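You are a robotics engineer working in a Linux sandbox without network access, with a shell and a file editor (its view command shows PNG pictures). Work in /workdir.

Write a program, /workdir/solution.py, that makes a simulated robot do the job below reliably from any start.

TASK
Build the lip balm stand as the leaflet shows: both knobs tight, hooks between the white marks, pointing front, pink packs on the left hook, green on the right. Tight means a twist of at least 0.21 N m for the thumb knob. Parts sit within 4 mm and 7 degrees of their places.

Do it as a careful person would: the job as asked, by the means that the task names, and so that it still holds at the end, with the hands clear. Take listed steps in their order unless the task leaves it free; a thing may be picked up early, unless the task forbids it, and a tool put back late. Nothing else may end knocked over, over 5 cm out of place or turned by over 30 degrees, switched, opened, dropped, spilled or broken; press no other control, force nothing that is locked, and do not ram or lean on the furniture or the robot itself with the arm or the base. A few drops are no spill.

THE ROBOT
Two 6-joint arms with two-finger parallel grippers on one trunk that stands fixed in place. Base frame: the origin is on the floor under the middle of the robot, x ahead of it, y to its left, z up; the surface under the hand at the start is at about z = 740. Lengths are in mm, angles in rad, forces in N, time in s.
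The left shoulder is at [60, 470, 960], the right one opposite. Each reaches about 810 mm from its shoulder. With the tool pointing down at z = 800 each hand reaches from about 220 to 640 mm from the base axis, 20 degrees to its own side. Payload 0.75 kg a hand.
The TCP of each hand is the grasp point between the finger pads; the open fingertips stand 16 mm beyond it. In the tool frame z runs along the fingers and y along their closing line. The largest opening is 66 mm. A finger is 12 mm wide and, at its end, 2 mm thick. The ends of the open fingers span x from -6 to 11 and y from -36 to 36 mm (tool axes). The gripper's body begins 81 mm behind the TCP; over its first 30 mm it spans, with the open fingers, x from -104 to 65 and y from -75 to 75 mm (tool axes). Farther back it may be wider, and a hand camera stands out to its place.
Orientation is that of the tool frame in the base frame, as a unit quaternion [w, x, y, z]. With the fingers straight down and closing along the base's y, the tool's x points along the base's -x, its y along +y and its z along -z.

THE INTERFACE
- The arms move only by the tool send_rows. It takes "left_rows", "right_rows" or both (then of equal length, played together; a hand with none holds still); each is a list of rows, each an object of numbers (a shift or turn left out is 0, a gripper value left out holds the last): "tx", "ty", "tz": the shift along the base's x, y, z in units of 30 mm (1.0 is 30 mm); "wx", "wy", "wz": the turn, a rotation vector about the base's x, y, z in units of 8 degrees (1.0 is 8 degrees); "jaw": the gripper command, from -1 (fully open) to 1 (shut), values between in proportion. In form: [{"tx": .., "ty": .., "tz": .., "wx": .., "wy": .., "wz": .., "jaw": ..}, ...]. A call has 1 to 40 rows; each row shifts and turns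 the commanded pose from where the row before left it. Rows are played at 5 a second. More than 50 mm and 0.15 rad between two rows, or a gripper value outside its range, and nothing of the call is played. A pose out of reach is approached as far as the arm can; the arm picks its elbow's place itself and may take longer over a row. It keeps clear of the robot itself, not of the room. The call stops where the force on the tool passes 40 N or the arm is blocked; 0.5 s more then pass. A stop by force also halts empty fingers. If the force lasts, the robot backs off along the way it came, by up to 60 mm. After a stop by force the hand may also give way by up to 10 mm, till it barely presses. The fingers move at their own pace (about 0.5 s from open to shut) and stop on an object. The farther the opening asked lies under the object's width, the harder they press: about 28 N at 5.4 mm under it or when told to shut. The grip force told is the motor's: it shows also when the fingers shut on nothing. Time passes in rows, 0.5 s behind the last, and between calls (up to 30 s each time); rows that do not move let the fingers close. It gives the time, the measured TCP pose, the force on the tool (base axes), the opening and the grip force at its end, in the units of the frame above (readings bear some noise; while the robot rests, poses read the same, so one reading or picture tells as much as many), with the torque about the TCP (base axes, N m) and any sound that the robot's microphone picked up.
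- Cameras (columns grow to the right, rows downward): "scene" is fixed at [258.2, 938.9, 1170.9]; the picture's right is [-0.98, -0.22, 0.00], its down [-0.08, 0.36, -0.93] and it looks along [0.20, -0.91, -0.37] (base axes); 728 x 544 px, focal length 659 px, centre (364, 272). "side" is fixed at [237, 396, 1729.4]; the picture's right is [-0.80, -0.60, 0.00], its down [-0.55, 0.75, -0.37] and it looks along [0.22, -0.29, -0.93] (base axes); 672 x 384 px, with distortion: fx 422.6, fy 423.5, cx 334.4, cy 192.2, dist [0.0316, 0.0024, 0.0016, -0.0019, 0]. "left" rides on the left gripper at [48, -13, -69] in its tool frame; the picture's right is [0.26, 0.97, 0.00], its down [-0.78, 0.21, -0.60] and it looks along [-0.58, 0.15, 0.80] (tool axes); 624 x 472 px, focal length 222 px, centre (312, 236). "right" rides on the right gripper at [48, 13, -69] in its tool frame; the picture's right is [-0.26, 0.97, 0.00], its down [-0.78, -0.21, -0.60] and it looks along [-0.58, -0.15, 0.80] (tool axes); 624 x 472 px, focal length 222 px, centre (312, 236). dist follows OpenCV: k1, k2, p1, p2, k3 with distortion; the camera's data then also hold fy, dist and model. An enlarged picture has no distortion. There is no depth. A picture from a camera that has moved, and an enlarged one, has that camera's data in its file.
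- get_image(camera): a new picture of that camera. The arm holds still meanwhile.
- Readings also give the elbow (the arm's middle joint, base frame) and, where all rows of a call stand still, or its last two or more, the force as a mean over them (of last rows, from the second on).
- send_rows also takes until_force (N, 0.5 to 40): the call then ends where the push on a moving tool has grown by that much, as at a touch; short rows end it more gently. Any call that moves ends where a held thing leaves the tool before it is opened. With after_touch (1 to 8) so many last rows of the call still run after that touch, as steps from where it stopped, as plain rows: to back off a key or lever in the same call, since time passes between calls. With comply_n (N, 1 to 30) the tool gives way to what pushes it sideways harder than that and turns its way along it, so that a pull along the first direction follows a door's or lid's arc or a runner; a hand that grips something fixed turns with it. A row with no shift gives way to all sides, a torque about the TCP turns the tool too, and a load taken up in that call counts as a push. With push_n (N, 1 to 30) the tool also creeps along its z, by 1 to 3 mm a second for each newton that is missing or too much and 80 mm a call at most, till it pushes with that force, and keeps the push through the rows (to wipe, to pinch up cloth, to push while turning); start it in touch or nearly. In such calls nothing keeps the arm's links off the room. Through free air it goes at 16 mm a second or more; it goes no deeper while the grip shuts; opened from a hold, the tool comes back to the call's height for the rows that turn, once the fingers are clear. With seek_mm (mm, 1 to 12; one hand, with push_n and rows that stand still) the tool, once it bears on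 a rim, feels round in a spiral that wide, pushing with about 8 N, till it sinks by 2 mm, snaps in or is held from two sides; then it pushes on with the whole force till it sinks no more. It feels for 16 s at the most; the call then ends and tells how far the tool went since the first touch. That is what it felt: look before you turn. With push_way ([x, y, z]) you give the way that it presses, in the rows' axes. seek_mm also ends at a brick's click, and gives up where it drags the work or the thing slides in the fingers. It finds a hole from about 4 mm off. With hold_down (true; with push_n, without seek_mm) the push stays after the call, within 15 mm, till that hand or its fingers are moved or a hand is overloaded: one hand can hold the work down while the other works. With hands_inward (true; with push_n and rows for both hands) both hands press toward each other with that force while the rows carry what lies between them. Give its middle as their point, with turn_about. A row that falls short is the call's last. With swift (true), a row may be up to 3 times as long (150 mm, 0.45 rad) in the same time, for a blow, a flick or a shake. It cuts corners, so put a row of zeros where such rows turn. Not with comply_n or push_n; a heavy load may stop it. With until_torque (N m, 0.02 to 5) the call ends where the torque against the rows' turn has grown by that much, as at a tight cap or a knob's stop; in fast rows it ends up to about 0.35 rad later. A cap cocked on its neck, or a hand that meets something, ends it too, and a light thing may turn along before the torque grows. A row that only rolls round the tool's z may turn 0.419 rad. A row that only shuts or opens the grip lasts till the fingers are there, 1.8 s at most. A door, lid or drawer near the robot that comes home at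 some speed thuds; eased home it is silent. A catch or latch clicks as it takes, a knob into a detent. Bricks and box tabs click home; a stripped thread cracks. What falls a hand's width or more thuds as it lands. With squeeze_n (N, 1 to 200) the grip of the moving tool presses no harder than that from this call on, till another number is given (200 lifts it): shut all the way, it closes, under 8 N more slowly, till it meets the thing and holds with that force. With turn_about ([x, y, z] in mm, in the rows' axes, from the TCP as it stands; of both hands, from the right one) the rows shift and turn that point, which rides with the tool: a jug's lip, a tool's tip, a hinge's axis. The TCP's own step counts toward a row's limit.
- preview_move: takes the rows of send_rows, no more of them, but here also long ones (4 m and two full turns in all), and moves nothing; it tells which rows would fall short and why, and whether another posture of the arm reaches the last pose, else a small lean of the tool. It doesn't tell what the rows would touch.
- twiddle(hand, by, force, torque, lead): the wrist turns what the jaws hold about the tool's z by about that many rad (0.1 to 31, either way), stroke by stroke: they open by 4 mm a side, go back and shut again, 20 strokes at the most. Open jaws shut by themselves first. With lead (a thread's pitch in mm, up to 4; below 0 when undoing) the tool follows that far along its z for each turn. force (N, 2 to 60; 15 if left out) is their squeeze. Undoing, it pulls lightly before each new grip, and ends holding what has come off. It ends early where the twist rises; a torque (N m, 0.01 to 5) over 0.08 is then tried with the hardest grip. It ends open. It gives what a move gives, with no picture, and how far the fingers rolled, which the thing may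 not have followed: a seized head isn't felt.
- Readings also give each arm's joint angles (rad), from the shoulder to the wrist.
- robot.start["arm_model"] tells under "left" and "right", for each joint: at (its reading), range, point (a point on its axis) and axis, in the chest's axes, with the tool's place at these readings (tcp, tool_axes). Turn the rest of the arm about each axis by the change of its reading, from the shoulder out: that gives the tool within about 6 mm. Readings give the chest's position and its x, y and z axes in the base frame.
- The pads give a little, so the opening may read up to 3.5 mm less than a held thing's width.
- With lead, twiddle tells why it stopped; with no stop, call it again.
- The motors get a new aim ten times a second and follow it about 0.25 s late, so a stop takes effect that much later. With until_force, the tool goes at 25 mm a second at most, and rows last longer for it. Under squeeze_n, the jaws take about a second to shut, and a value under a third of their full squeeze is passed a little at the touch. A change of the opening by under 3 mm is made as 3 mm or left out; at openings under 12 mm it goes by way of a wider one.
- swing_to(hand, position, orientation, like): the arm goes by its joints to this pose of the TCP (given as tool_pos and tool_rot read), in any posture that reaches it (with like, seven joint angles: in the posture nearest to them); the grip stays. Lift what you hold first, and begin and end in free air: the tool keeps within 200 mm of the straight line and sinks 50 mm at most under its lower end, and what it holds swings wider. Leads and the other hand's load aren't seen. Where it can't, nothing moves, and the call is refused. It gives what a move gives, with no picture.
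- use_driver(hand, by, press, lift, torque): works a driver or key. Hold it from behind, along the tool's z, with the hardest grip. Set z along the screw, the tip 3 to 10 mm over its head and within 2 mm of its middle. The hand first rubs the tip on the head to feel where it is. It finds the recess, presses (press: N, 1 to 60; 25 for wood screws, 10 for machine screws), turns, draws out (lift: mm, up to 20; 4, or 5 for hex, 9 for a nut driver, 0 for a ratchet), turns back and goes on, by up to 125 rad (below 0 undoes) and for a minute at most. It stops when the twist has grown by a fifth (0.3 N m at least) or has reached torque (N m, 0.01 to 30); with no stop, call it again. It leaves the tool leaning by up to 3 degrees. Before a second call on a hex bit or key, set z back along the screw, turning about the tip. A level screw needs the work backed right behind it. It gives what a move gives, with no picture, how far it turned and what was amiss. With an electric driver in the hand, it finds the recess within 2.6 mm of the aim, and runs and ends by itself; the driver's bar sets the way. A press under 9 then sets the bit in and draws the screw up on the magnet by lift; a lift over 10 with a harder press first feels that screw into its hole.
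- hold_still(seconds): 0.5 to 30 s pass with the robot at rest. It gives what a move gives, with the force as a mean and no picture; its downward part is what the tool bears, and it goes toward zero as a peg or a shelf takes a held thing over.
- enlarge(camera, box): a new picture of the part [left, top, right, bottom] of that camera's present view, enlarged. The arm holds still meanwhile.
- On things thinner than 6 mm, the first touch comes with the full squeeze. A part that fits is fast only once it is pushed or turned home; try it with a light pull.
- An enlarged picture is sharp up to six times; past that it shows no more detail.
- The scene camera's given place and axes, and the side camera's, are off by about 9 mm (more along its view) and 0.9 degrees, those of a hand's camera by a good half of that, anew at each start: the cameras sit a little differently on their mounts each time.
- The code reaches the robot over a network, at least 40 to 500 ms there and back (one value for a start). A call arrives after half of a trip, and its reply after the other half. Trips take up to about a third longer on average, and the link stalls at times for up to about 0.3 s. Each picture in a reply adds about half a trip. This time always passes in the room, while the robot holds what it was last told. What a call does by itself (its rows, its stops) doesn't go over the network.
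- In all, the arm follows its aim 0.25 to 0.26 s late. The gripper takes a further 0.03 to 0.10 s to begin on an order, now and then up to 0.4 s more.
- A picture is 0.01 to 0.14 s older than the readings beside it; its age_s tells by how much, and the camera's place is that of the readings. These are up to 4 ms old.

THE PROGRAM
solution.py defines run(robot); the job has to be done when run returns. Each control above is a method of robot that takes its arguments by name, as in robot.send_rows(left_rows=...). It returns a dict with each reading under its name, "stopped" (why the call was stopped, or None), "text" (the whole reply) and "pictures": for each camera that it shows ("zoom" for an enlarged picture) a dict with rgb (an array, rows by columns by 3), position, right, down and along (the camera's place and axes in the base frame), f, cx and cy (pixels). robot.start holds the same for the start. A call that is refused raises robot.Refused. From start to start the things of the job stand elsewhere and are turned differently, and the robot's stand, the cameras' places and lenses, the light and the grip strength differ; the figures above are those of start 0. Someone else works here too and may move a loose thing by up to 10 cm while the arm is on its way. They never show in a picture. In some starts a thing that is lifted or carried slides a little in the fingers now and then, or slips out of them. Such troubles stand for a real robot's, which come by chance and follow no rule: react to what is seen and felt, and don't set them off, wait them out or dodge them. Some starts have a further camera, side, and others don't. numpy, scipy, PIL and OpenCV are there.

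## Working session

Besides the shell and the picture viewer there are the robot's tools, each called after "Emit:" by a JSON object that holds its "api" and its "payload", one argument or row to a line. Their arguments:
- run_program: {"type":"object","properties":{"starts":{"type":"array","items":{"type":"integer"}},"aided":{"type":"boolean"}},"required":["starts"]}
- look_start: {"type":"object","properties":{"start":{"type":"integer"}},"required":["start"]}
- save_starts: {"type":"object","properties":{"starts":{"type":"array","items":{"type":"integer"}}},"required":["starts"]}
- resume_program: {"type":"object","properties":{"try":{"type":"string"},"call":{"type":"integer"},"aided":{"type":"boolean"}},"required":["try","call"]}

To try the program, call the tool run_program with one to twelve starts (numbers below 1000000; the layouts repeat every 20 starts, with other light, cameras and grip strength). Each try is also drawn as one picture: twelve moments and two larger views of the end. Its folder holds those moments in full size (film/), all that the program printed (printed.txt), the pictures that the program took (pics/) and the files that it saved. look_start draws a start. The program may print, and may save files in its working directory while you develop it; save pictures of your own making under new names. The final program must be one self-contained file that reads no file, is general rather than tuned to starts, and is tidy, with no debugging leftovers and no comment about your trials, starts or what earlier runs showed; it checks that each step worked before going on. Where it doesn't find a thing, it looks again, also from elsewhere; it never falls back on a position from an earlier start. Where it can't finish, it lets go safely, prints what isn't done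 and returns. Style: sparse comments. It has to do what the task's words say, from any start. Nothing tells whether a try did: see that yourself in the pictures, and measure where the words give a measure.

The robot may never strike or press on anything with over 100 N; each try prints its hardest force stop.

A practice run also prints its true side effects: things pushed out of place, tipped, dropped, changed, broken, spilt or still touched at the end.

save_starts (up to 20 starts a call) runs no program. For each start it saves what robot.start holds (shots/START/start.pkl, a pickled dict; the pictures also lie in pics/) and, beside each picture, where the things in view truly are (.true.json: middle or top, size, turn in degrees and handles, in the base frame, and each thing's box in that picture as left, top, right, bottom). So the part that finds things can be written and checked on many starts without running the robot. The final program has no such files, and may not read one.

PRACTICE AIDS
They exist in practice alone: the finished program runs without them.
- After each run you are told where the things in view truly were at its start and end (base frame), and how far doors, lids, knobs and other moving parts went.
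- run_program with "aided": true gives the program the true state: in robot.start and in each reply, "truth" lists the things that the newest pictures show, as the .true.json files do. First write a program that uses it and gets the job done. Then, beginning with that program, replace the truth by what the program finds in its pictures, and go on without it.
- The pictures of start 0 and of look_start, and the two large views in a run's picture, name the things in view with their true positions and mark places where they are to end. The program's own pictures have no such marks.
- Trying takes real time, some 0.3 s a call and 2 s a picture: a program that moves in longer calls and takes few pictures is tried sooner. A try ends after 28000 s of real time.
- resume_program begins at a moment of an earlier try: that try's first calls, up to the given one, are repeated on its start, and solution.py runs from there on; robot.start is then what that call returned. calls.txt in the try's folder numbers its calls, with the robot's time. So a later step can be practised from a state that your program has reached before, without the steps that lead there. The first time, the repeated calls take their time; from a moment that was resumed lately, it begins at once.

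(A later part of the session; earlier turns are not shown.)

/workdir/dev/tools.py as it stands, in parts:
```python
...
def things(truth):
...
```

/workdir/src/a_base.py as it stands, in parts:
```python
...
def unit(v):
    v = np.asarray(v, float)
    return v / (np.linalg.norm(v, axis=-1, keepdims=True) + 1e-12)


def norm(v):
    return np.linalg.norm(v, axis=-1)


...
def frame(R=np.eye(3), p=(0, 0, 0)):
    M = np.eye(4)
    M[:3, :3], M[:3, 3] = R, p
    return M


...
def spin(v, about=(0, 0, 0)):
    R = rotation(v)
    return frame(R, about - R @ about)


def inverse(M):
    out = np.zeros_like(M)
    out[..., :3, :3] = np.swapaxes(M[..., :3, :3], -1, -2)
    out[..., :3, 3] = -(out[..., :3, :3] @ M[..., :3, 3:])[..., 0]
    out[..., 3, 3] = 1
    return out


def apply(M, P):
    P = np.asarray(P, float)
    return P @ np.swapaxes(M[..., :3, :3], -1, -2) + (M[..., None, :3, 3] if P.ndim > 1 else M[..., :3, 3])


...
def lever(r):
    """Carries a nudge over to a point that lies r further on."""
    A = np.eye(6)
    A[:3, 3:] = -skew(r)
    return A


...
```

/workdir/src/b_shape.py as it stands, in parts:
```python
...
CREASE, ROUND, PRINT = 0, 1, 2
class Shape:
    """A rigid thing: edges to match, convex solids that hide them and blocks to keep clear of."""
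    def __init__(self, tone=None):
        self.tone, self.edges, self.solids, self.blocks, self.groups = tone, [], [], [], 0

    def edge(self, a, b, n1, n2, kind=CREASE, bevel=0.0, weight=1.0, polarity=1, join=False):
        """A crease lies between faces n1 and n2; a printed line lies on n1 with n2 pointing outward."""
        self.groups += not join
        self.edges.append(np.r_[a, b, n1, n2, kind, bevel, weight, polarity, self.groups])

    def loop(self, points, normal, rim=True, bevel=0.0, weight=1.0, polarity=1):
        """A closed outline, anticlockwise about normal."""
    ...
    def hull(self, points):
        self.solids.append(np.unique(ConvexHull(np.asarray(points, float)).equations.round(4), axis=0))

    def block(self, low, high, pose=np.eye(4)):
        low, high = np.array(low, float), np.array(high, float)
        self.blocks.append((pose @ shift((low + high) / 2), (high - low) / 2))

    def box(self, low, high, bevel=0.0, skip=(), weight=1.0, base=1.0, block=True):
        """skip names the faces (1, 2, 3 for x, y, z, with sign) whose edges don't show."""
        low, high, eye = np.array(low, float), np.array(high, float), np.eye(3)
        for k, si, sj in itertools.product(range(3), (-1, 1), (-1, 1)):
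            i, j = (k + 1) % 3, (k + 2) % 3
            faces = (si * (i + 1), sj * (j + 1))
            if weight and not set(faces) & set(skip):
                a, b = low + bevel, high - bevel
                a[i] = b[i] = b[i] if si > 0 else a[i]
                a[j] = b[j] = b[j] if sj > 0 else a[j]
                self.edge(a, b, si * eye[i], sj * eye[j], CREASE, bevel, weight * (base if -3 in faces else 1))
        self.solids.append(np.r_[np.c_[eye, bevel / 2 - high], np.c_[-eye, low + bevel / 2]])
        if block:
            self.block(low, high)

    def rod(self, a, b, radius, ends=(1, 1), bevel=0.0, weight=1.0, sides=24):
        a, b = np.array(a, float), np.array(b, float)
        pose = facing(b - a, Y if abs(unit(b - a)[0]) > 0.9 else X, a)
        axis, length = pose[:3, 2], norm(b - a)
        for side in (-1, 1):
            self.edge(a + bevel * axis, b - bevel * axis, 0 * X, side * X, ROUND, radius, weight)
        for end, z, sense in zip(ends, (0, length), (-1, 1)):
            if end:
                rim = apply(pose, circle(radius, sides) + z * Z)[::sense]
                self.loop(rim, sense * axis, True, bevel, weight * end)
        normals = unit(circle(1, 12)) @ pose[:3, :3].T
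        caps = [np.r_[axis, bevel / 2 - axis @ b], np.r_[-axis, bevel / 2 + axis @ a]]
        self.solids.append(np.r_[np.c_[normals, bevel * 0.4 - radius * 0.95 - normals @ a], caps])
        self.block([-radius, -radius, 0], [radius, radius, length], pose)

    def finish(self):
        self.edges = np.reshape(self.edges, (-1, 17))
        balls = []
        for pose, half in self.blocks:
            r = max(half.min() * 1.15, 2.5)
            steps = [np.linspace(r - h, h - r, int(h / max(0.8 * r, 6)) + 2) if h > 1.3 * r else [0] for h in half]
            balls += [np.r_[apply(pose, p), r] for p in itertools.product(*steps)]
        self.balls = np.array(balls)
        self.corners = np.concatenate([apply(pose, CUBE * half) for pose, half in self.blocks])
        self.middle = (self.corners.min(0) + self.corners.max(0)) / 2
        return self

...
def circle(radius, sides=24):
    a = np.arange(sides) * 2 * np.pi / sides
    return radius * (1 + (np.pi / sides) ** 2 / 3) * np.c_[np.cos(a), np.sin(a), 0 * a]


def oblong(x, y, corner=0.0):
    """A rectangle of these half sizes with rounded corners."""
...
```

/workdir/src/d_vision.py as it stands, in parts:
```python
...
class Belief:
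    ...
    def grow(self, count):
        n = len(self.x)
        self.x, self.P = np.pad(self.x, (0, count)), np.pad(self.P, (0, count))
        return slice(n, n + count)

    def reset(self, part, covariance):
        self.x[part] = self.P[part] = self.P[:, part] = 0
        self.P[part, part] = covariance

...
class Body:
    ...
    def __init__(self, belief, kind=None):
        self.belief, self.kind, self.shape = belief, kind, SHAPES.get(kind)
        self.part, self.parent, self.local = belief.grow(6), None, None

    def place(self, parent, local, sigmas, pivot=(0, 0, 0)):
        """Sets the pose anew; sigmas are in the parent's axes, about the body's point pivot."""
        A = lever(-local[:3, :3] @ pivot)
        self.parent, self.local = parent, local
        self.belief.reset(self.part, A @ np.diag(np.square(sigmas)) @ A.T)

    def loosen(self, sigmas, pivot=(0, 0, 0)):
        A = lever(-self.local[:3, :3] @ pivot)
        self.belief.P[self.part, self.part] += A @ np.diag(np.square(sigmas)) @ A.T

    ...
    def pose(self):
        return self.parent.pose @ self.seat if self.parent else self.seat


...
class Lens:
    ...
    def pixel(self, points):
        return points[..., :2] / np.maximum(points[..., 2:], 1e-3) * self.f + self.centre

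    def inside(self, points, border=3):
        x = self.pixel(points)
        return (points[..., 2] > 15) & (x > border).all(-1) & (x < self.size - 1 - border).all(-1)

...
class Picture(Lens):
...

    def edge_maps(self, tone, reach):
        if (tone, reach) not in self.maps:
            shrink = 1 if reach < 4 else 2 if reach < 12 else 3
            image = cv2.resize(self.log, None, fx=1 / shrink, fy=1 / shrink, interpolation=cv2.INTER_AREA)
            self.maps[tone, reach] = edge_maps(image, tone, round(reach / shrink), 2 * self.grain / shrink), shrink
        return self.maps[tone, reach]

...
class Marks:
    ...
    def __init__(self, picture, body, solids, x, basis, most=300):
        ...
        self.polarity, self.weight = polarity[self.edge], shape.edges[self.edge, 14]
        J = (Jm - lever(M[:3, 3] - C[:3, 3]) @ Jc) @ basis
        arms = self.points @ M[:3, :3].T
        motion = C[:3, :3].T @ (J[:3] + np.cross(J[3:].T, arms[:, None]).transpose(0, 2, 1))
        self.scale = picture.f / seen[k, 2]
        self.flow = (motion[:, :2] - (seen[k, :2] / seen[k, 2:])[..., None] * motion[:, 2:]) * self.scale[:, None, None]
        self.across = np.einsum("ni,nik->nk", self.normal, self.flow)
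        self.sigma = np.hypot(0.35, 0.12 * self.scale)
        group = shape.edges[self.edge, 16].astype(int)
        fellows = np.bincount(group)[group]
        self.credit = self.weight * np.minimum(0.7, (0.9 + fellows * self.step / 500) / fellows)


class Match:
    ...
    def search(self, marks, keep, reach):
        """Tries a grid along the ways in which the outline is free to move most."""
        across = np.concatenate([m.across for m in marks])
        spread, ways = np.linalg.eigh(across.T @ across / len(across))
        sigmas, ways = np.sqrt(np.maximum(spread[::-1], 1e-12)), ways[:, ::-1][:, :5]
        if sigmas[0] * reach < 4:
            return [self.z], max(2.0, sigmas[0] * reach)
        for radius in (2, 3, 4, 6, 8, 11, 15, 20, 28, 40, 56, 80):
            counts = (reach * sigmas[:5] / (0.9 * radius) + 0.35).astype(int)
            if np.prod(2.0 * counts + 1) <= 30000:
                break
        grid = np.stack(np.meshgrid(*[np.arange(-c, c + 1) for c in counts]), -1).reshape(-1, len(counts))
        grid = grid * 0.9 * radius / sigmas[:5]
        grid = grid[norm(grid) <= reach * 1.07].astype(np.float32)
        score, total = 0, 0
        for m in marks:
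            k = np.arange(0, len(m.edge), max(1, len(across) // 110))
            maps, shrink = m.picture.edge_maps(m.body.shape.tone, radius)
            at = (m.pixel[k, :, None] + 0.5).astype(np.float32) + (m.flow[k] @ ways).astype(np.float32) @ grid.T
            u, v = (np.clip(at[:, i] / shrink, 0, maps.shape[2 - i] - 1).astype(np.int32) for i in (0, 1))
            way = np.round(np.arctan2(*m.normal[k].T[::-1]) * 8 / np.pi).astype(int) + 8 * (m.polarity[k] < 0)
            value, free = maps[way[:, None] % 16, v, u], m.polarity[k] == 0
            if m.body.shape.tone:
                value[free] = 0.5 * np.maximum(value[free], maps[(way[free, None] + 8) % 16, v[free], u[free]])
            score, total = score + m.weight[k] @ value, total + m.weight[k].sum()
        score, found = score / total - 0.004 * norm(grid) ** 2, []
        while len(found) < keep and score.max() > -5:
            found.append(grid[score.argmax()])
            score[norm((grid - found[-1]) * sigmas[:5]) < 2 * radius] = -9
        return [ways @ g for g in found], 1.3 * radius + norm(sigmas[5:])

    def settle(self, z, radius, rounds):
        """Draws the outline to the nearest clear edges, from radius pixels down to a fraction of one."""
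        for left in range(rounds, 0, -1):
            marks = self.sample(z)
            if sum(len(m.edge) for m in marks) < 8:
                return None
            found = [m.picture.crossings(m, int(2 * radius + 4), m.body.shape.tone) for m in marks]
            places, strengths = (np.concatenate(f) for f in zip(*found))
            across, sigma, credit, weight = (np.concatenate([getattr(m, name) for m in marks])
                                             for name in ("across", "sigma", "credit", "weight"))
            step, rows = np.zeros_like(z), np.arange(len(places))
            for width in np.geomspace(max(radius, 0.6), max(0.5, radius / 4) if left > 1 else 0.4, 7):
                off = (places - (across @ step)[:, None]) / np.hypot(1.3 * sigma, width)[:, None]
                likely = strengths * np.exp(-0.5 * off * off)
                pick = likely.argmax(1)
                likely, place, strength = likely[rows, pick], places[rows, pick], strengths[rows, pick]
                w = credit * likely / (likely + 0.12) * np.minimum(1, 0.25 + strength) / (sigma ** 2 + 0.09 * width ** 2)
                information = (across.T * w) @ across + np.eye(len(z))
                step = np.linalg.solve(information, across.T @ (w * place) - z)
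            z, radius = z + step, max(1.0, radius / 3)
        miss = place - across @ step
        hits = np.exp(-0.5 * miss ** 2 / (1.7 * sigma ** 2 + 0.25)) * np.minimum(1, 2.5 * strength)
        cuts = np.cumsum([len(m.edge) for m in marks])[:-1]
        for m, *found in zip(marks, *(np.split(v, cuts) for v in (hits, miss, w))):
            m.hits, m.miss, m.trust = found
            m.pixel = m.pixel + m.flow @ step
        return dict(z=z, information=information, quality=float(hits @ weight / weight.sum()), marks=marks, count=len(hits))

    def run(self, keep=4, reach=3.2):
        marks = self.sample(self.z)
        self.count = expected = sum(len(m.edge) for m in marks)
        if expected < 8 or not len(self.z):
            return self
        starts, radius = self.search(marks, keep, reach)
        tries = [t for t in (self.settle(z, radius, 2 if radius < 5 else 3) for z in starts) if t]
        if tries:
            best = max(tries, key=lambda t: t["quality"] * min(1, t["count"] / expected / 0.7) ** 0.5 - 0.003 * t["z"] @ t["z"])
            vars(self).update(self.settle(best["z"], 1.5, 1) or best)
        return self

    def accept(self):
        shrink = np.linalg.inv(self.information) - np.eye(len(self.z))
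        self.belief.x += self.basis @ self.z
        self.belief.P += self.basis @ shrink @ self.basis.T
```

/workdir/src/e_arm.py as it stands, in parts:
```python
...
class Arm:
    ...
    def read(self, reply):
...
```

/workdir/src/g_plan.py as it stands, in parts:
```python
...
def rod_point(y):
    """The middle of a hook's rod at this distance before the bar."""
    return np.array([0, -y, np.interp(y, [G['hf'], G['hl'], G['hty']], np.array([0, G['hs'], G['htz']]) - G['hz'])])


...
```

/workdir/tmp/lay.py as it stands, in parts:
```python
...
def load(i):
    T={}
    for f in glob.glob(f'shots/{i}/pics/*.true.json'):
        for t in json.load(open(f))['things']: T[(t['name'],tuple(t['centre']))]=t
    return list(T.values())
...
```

View /workdir/tmp/a.png

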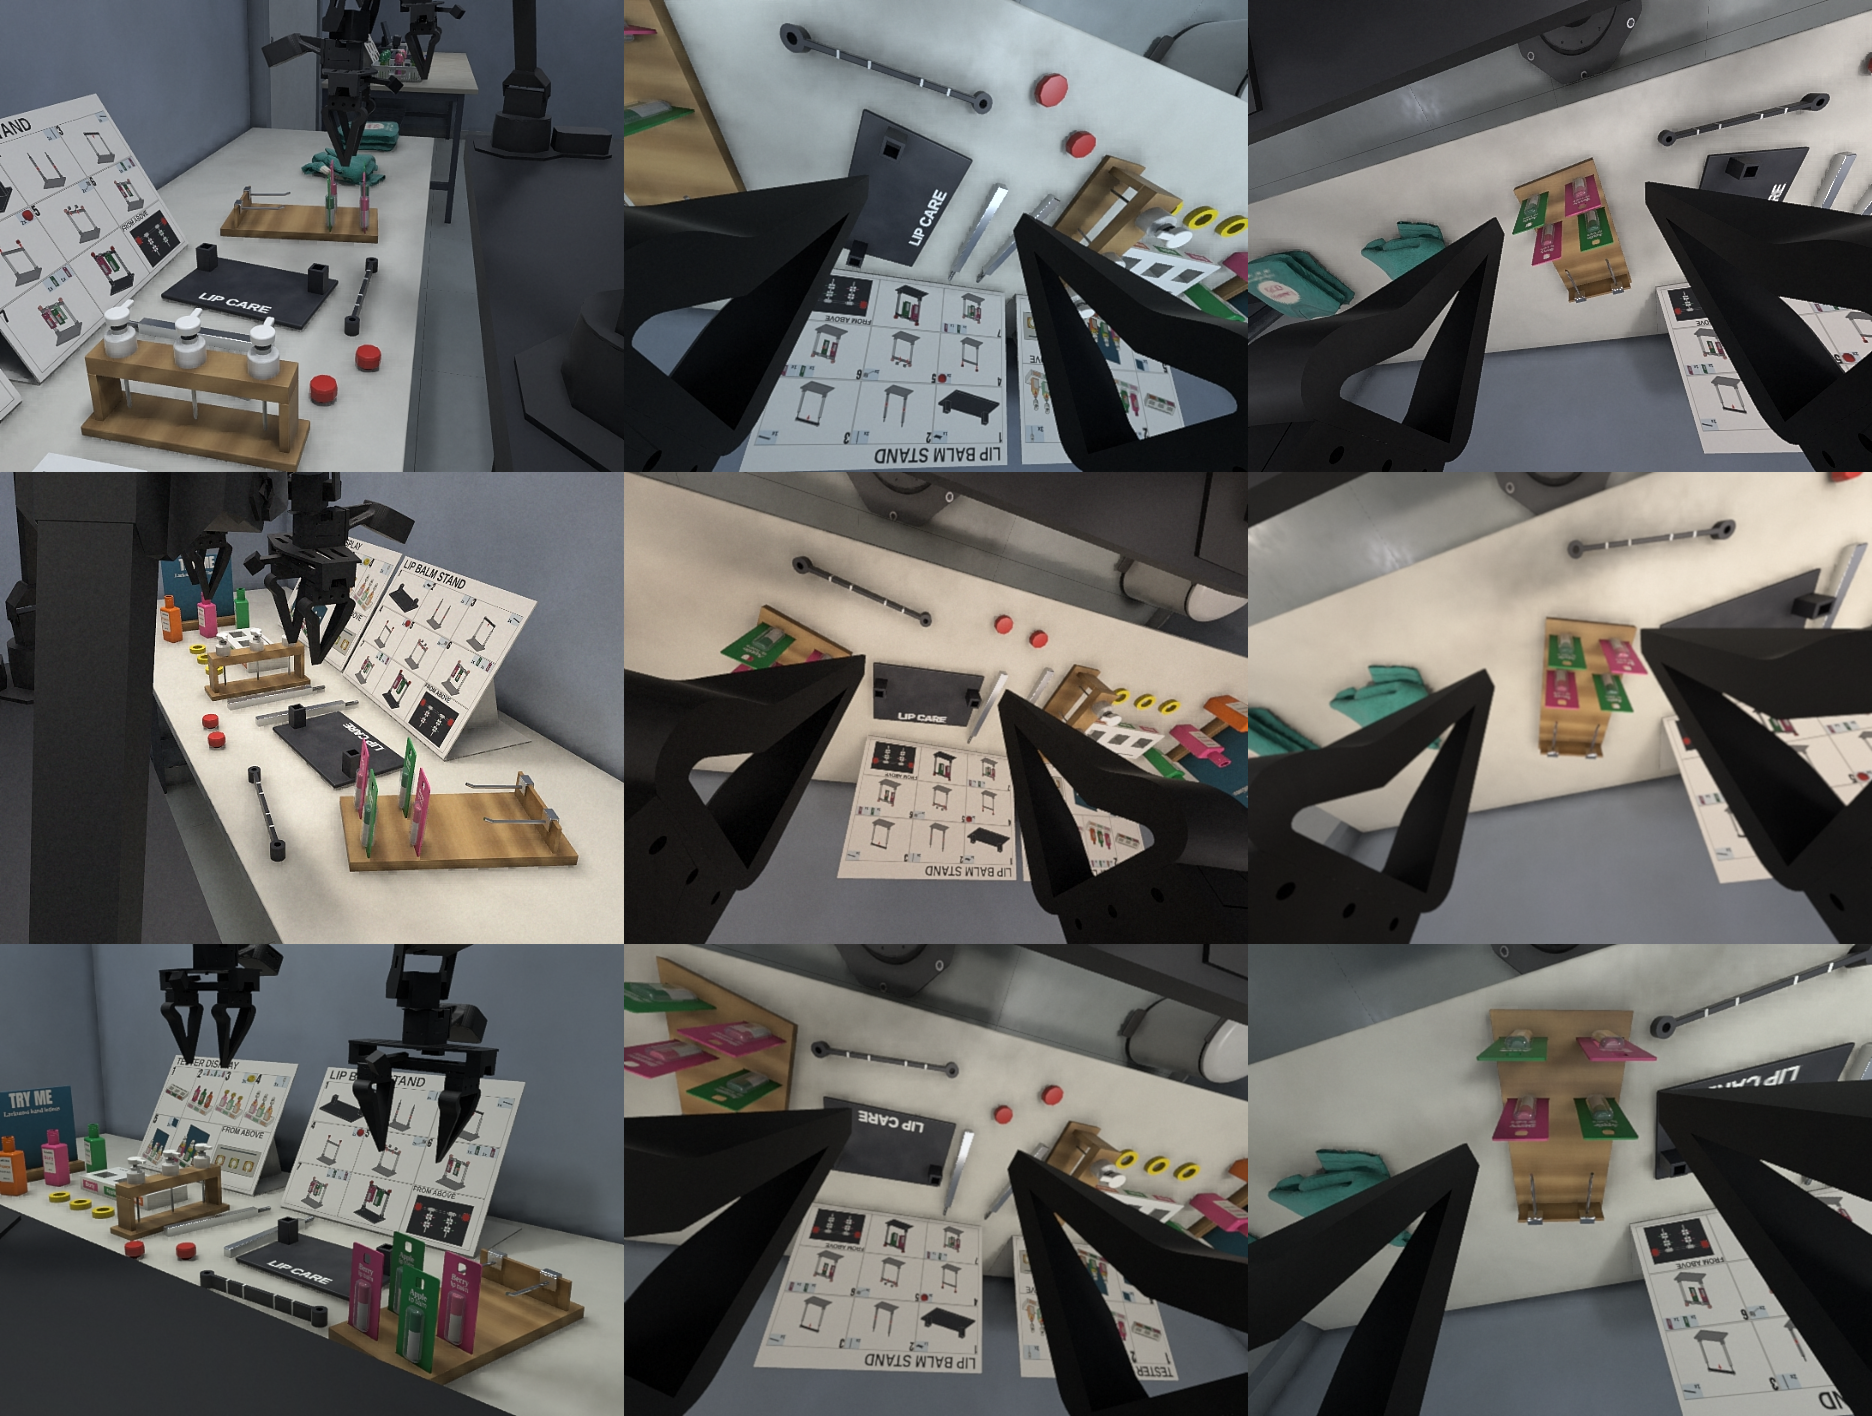

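```bash
cd /workdir; export OMP_NUM_THREADS=1; cp -r src tmp/src_bak2; cat > tmp/t2.py <<'E'
import sys; sys.path.insert(0,'/workdir/dev'); sys.path.insert(0,'/workdir/tmp')
from tools import *
from lay import load
import collections
D=collections.defaultdict(list); S=[]; names=collections.Counter()
for i in range(20):
    T=load(i); th=things(T)
    rk=[M for n,M in th if n=='rack']; 
    for t in T: names[t['name']]+=1
    for n,M in th:
        c=apply(M,SHAPES[n].corners); D[n].append(np.r_[c.min(0)[:2],c.max(0)[:2],(c.min(0)[0]-rk[0][0,3]) if rk else np.nan])
    if any(t['name']=='parts block' for t in T):
        B=[M for n,M in th if n=='block'][0]
        S+=[(inverse(B)@M)[:3,3] for n,M in th if n in('pink','green')]
for n,v in D.items(): v=np.array(v); print(n,len(v),v[:,:2].min(0).round(),v[:,2:4].max(0).round(),'x-rack',np.nanmin(v[:,4]).round())
S=np.array(S)
for sx in(-1,1):
    for f in(0,1):
        k=(S[:,0]*sx>0)&((S[:,1]<-90)==f); print(S[k].mean(0),S[k].std(0))
print(names); print([ (t['centre'],t.get('yaw')) for i in range(20) for t in load(i) if t['name']=='pump rack'][:20])
print([t for t in load(13) if t['name']=='lip balm pack'][0])
E
python3 tmp/t2.py; ls runs/024_start1 runs/024_start1/pics | head -30
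```

```text
foot 20 [ 346. -126.] [703. 340.] x-rack -120.0
post 40 [320. 147.] [681. 461.] x-rack -103.0
bar 20 [252. -95.] [452. 314.] x-rack -199.0
hook 40 [ 459. -322.] [745.  35.] x-rack -14.0
pink 40 [ 299. -328.] [565.  28.] x-rack -174.0
green 40 [ 301. -334.] [571.  19.] x-rack -172.0
knob 40 [245. 145.] [440. 487.] x-rack -189.0
rack 19 [308. 308.] [638. 572.] x-rack -115.0
block 20 [ 277. -346.] [770.  61.] x-rack -196.0
[-42.21 -56.95   3.5 ] [0.31 0.29 0.  ]
[ -42.16 -122.02    3.5 ] [0.55 0.24 0.  ]
[ 41.86 -57.04   3.5 ] [0.43 0.61 0.  ]
[  41.85 -121.94    3.5 ] [0.44 0.44 0.  ]
Counter({'lip balm pack': 80, 'lotion pump': 55, 'square post': 40, 'display hook': 40, 'thumb knob': 40, 'stand foot': 20, 'cross bar': 20, 'parts block': 14, 'pump rack': 5, 'stand leaflet': 1})
[([473.0, 490.0, 785.0], -90.0), ([423.0, 440.0, 785.0], -90.0), ([473.0, 490.0, 785.0], -90.0), ([473.0, 490.0, 785.0], -90.0), ([473.0, 440.0, 785.0], -90.0)]
{'name': 'lip balm pack', 'centre': [333.0, -46.0, 801.0], 'size': [52.0, 19.0, 115.0], 'yaw': -104.0, 'tilt': 3, 'foot_top_z': [744.0, 859.0], 'box': [53, 77, 163, 114]}
runs/024_start1:
calls.txt
ck_0.pkl
ck_1.pkl
ck_2.pkl
ck_3.pkl
ck_4.pkl
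ck_5.pkl
ck_6.pkl
ck_7.pkl
dbg
film
film.png
log.txt
pics
printed.txt
servo.pkl
solution.py
talk.txt

runs/024_start1/pics:
000_left.json
000_left.png
000_right.json
000_right.png
000_scene.json
000_scene.png
000_side.json
000_side.png
002_zoom.json
```

```bash
cd /workdir; cat > src/c_parts.py <<'E'
from b_shape import *

# ---------------------------------------------------------------- the parts

# In the foot's frame the front is -y and the left is -x.
SOCKET_X, STAND_Y, FLOOR_Z, SHOULDER_Z, BAR_Z, HOOK_X = 98.0, 30.0, 12.0, 202.3, 222.55, 42.0
ROD_ROOT, ROD_KNEE, ROD_TIP = np.array([[0, -6.3, -10.1], [0, -78.4, -5.8], [0, -89.7, -0.2]])
HOLE = np.array([0, 0, 102.1])
PACKS = ("pink", "green")


def foot_shape():
    s = Shape("dark")
    s.box([-116, -75, 0], [116, 75, 10], 3.4, base=0.3)
    for x in (-SOCKET_X, SOCKET_X):
        s.box([x - 12.64, STAND_Y - 12.64, 10], [x + 12.64, STAND_Y + 12.64, 48], 1.5, skip=(-3,))
        s.loop(oblong(8.17, 8.17) + [x, STAND_Y, 48], Z, rim=False)
    return s.finish()


def bar_shape():
    s = Shape("dark")
    s.box([-88.1, -2.95, 0.2], [88.1, 2.95, 20], 0.5, skip=(1, -1))
    for x in (-SOCKET_X, SOCKET_X):
        s.rod([x, 0, 0], [x, 0, 20], 10.36)
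        s.loop(circle(4.45, 16) + [x, 0, 20], Z, rim=False)
        s.loop(circle(4.45, 16)[::-1] + [x, 0, 0], -Z, rim=False)
    s.piece += 1
    for mark, side in itertools.product((-57, -27, 27, 57), (-1, 1)):
        x = mark + side * 1.29
        s.edge([x, -2.35, 20], [x, 2.35, 20], Z, side * X, PRINT, polarity=-1)
        for y in (-1, 1):
            s.edge([x, y * 2.95, 1.2], [x, y * 2.95, 19], y * Y, side * X, PRINT, polarity=-1)
    return s.finish()


def post_shape():
    s = Shape()
    s.box([-8, -8, 0], [8, 8, 190.3], 1.42)
    s.rod(190.3 * Z, 224 * Z, 3.72, (0, 1), 0.5, sides=12)
    return s.finish()


def knob_shape():
    s = Shape("red")
    s.rod(6 * Z, 17 * Z, 15.6, (1, 0))
    s.rod(17 * Z, 21 * Z, 15, (0, 1), 0.6)
    s.rod(0 * Z, 6 * Z, 9.1, (1, 0))
    return s.finish()


def block_shape():
    s = Shape("wood")
    s.box([-75, -150, 0], [75, 150, 16], 1, base=0.3)
    s.box([-70, 117, 16], [70, 123, 55.9], 0.8, skip=(-3,), weight=0.5)
    return s.finish()


def rack_shape():
    s = Shape("wood")
    s.box([-115, -32, 0], [115, 32, 11], 1, base=0.3, block=False)
    s.box([-104.7, -20.8, 70.7], [104.7, 20.8, 90], 1, block=False)
    s.block([-115, -32, 0], [115, 32, 90])
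    for x in (-75, 0, 75):
        s.box([x - 16, -16, 90], [x + 16, 16, 133], weight=0)
        s.box([x - 7, -29, 118], [x + 7, -16, 133], weight=0)
    return s.finish()


def hook_shape():
    s = Shape()
    s.box([-12, -6.3, 0], [12, 6.3, 2.9], 0.5)
    s.box([-12, -6.3, -19], [12, -3.3, 0], 0.4, skip=(3,))
    s.box([-12, 3.3, -15.8], [12, 6.3, 0], 0.4, skip=(3,))
    s.rod(ROD_ROOT, ROD_KNEE, 2.3, (0, 0), sides=12)
    s.rod(ROD_KNEE, ROD_TIP, 2.3, (0, 1), sides=12)
    return s.finish()


def pack_shape(tone):
    s, upright = Shape(tone), spin(X * np.pi / 2)
    card, hole = apply(upright, oblong(26, 57.5, 3)) + 57.5 * Z, apply(upright, oblong(6.12, 6.27, 3.54)) + HOLE
    for y in (-1, 1):
        s.loop(card[::-y] + y * 0.9 * Y, y * Y)
        s.loop(hole[::y] + y * 0.9 * Y, y * Y)
    for x0, x1, z0, z1 in [(-25, 25, 1, 94.5), (-25, 25, 107.5, 114.5), (-25, -6.5, 80, 114), (6.5, 25, 80, 114)]:
        s.box([x0, -0.8, z0], [x1, 0.8, z1], weight=0, block=False)
    s.block([-26, -1, 0], [26, 1, 115])
    s.box([-12, -9.5, 15], [12, 9.5, 75], weight=0)
    return s.finish()


def finger_shape(side):
    """One finger with its tip's inner edge at y = 0."""
    s = Shape("dark")
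    P = np.array([[8.6, 0, 16], [-1.3, 0, 16], [-1.3, 1.5, 16], [8.6, 1.5, 16],
                  [18.7, 4.9, -35], [-18.8, 4.7, -35], [-18.8, 23.5, -35], [18.7, 24.3, -35]]) * [1, side, 1]
    faces = unit(np.cross(np.roll(P[:4], -1, 0) - P[:4], P[4:] - P[:4]))
    faces *= np.sign((faces * (P[:4] - P.mean(0))).sum(1))[:, None]
    for i in range(4):
        s.edge(P[i], P[(i + 1) % 4], Z, faces[i])
        s.edge(P[i], P[i] + 0.8 * (P[i + 4] - P[i]), faces[i - 1], faces[i])
    s.hull(P)
    root = [[x, y * side, z] for x, z in [(28, -42), (29, -54), (-26, -56), (-20, -78), (21, -78)] for y in (6, 28)]
    s.hull(np.r_[P[4:], root])
    s.block([-6, -1, -35], [6, 1, 16])
    return s.finish()


def rod_point(depth):
    """The middle of a hook's rod at this distance before the bar."""
    line = np.array([ROD_ROOT, ROD_KNEE, ROD_TIP])
    return np.array([0, -depth, np.interp(depth, -line[:, 1], line[:, 2])])


SHAPES = dict(foot=foot_shape(), bar=bar_shape(), post=post_shape(), knob=knob_shape(), block=block_shape(),
              rack=rack_shape(), hook=hook_shape(), pink=pack_shape("pink"), green=pack_shape("green"),
              fingera=finger_shape(-1), fingerb=finger_shape(1))
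E
python3 - <<'E'
import re
def sub(fn,a,b,n=1):
    s=open(fn).read(); assert s.count(a)>=1,(fn,a); open(fn,'w').write(s.replace(a,b) if n==0 else s.replace(a,b,n))
f='src/b_shape.py'
sub(f,"self.tone, self.edges, self.solids, self.blocks, self.groups = tone, [], [], [], 0","self.tone, self.edges, self.solids, self.blocks, self.groups, self.piece = tone, [], [], [], 0, 0")
sub(f,"polarity, self.groups])","polarity, self.groups, self.piece])")
sub(f,"""        low, high, eye = np.array(low, float), np.array(high, float), np.eye(3)
""","""        low, high, eye = np.array(low, float), np.array(high, float), np.eye(3)
        self.piece += 1
""")
sub(f,"""        axis, length = pose[:3, 2], norm(b - a)
""","""        axis, length = pose[:3, 2], norm(b - a)
        self.piece += 1
""")
sub(f,"(-1, 17)","(-1, 18)")
f='src/d_vision.py'
sub(f,'''        A = lever(-local[:3, :3] @ pivot)
        self.parent, self.local = parent, local
        self.belief.reset(self.part, A @ np.diag(np.square(sigmas)) @ A.T)

    def loosen(self, sigmas, pivot=(0, 0, 0)):
        A = lever(-self.local[:3, :3] @ pivot)
''','''        self.parent, self.local, self.sigmas, self.pivot = parent, local, np.array(sigmas), pivot
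        self.belief.reset(self.part, 0)
        self.loosen(sigmas)

    def loosen(self, sigmas):
        A = lever(-self.local[:3, :3] @ self.pivot)
''')
sub(f,"self.part, self.parent, self.local = belief.grow(6), None, None","self.part, self.parent, self.local, self.sigmas, self.pivot = belief.grow(6), None, None, None, None")
sub(f,'''        group = shape.edges[self.edge, 16].astype(int)
        fellows = np.bincount(group)[group]
        self.credit = self.weight * np.minimum(0.7, (0.9 + fellows * self.step / 500) / fellows)
''','''        group, self.piece = shape.edges[self.edge, 16:].astype(int).T
        fellows = np.bincount(group)[group]
        # The marks on one edge share its errors, so a long edge tells little more than a short one.
        self.credit = self.weight * np.minimum(0.7, (0.9 + fellows * self.step / 500) / fellows)
        self.vote = np.sqrt(self.credit * self.weight)
''')
sub(f,'''        across = np.concatenate([m.across for m in marks])
        spread, ways = np.linalg.eigh(across.T @ across / len(across))
''','''        across, votes = np.concatenate([m.across for m in marks]), np.concatenate([m.vote for m in marks])
        spread, ways = np.linalg.eigh((across.T * votes) @ across / votes.sum())
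''')
sub(f,'''            k = np.arange(0, len(m.edge), max(1, len(across) // 110))
''','''            k = np.searchsorted(np.cumsum(m.vote), np.arange(0, m.vote.sum() - 1e-6, votes.sum() / min(110, 2 * len(votes))))
''')
sub(f,"score, total = score + m.weight[k] @ value, total + m.weight[k].sum()","score, total = score + value.sum(0), total + len(k)")
sub(f,'''            across, sigma, credit, weight = (np.concatenate([getattr(m, name) for m in marks])
                                             for name in ("across", "sigma", "credit", "weight"))
''','''            across, sigma, credit, votes = (np.concatenate([getattr(m, name) for m in marks])
                                            for name in ("across", "sigma", "credit", "vote"))
''')
sub(f,'''        return dict(z=z, information=information, quality=float(hits @ weight / weight.sum()), marks=marks, count=len(hits))
''','''        pieces = np.concatenate([m.piece + 100 * k for k, m in enumerate(marks)])
        shares = np.bincount(pieces, votes) + 1e-9
        quality = np.exp(np.average(np.log(np.bincount(pieces, votes * hits) / shares + 0.08), weights=shares)) - 0.08
        return dict(z=z, spread=np.linalg.inv(information), quality=quality, marks=marks, count=len(hits))
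''')
s=open(f).read(); i=s.index("        if tries:\n            best = max(")
s=s[:i]+'''        if tries:
            scores = np.array([t["quality"] * min(1, t["count"] / expected / 0.7) ** 0.5 - 0.003 * t["z"] @ t["z"] for t in tries])
            best, odds = tries[scores.argmax()], np.exp((scores - scores.max()) / 0.025)
            vars(self).update(self.settle(best["z"], 1.5, 1) or best)
            rivals = np.array([t["z"] - best["z"] for t in tries])
            self.spread = self.spread + (rivals.T * odds) @ rivals / odds.sum()
        return self

    def accept(self):
        sizes, ways = np.linalg.eigh(self.spread)
        basis = self.basis @ ways
        self.belief.x += self.basis @ self.z
        self.belief.P += (basis * (np.minimum(sizes, 1.5) - 1)) @ basis.T
'''
s=s.replace('''    def edge_maps(self, tone, reach):''','''    def tint(self, points):
        """The colour without its brightness at these points of the camera's frame."""
        u, v = self.pixel(points[self.inside(points)]).round().astype(int).T
        return self.log[v, u] - self.log[v, u].mean(1, keepdims=True)

    def edge_maps(self, tone, reach):''')
open(f,'w').write(s)
E
grep -n "loosen\|G\[" src/*.py
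```

```text
src/d_vision.py:38:        self.loosen(sigmas)
src/d_vision.py:40:    def loosen(self, sigmas):
src/f_world.py:96:                arm.load.loosen(SLIP, apply(inverse(arm.load.seat), PAD))
src/f_world.py:154:                    body.loosen(slide * SLIP * [1, 1, 1, 1, min(1, 3 / slide), 1], apply(inverse(body.seat), PAD))
src/g_plan.py:248:    return np.array([0, -y, np.interp(y, [G['hf'], G['hl'], G['hty']], np.array([0, G['hs'], G['htz']]) - G['hz'])])
src/g_plan.py:272:        way = [shift(rod_point(y) - HOLE) for y in (G['hty'] + 25, G['hty'], G['hl'], depth)]
src/i_job.py:41:                part.loosen(LYING, part.shape.middle)
src/i_job.py:52:            part.parent.loosen(2 * LYING)
src/i_job.py:117:            part.loosen(SLIP / 2, apply(inverse(part.seat), PAD))
src/i_job.py:164:        knob.loosen([0, 0, 0.5, 0, 0, 0])
src/i_job.py:165:        post.loosen(WOBBLE)
src/i_job.py:218:                body.loosen(WOBBLE if body.kind == "post" else [1.5, 1.5, 0.1, 0.008, 0.002, 0.008])
src/i_job.py:235:            hook.loosen(SLIP / 3, apply(inverse(hook.seat), PAD))
src/i_job.py:264:            pack.loosen(SLIP / (3 if look else 1), apply(inverse(pack.seat), PAD))
```

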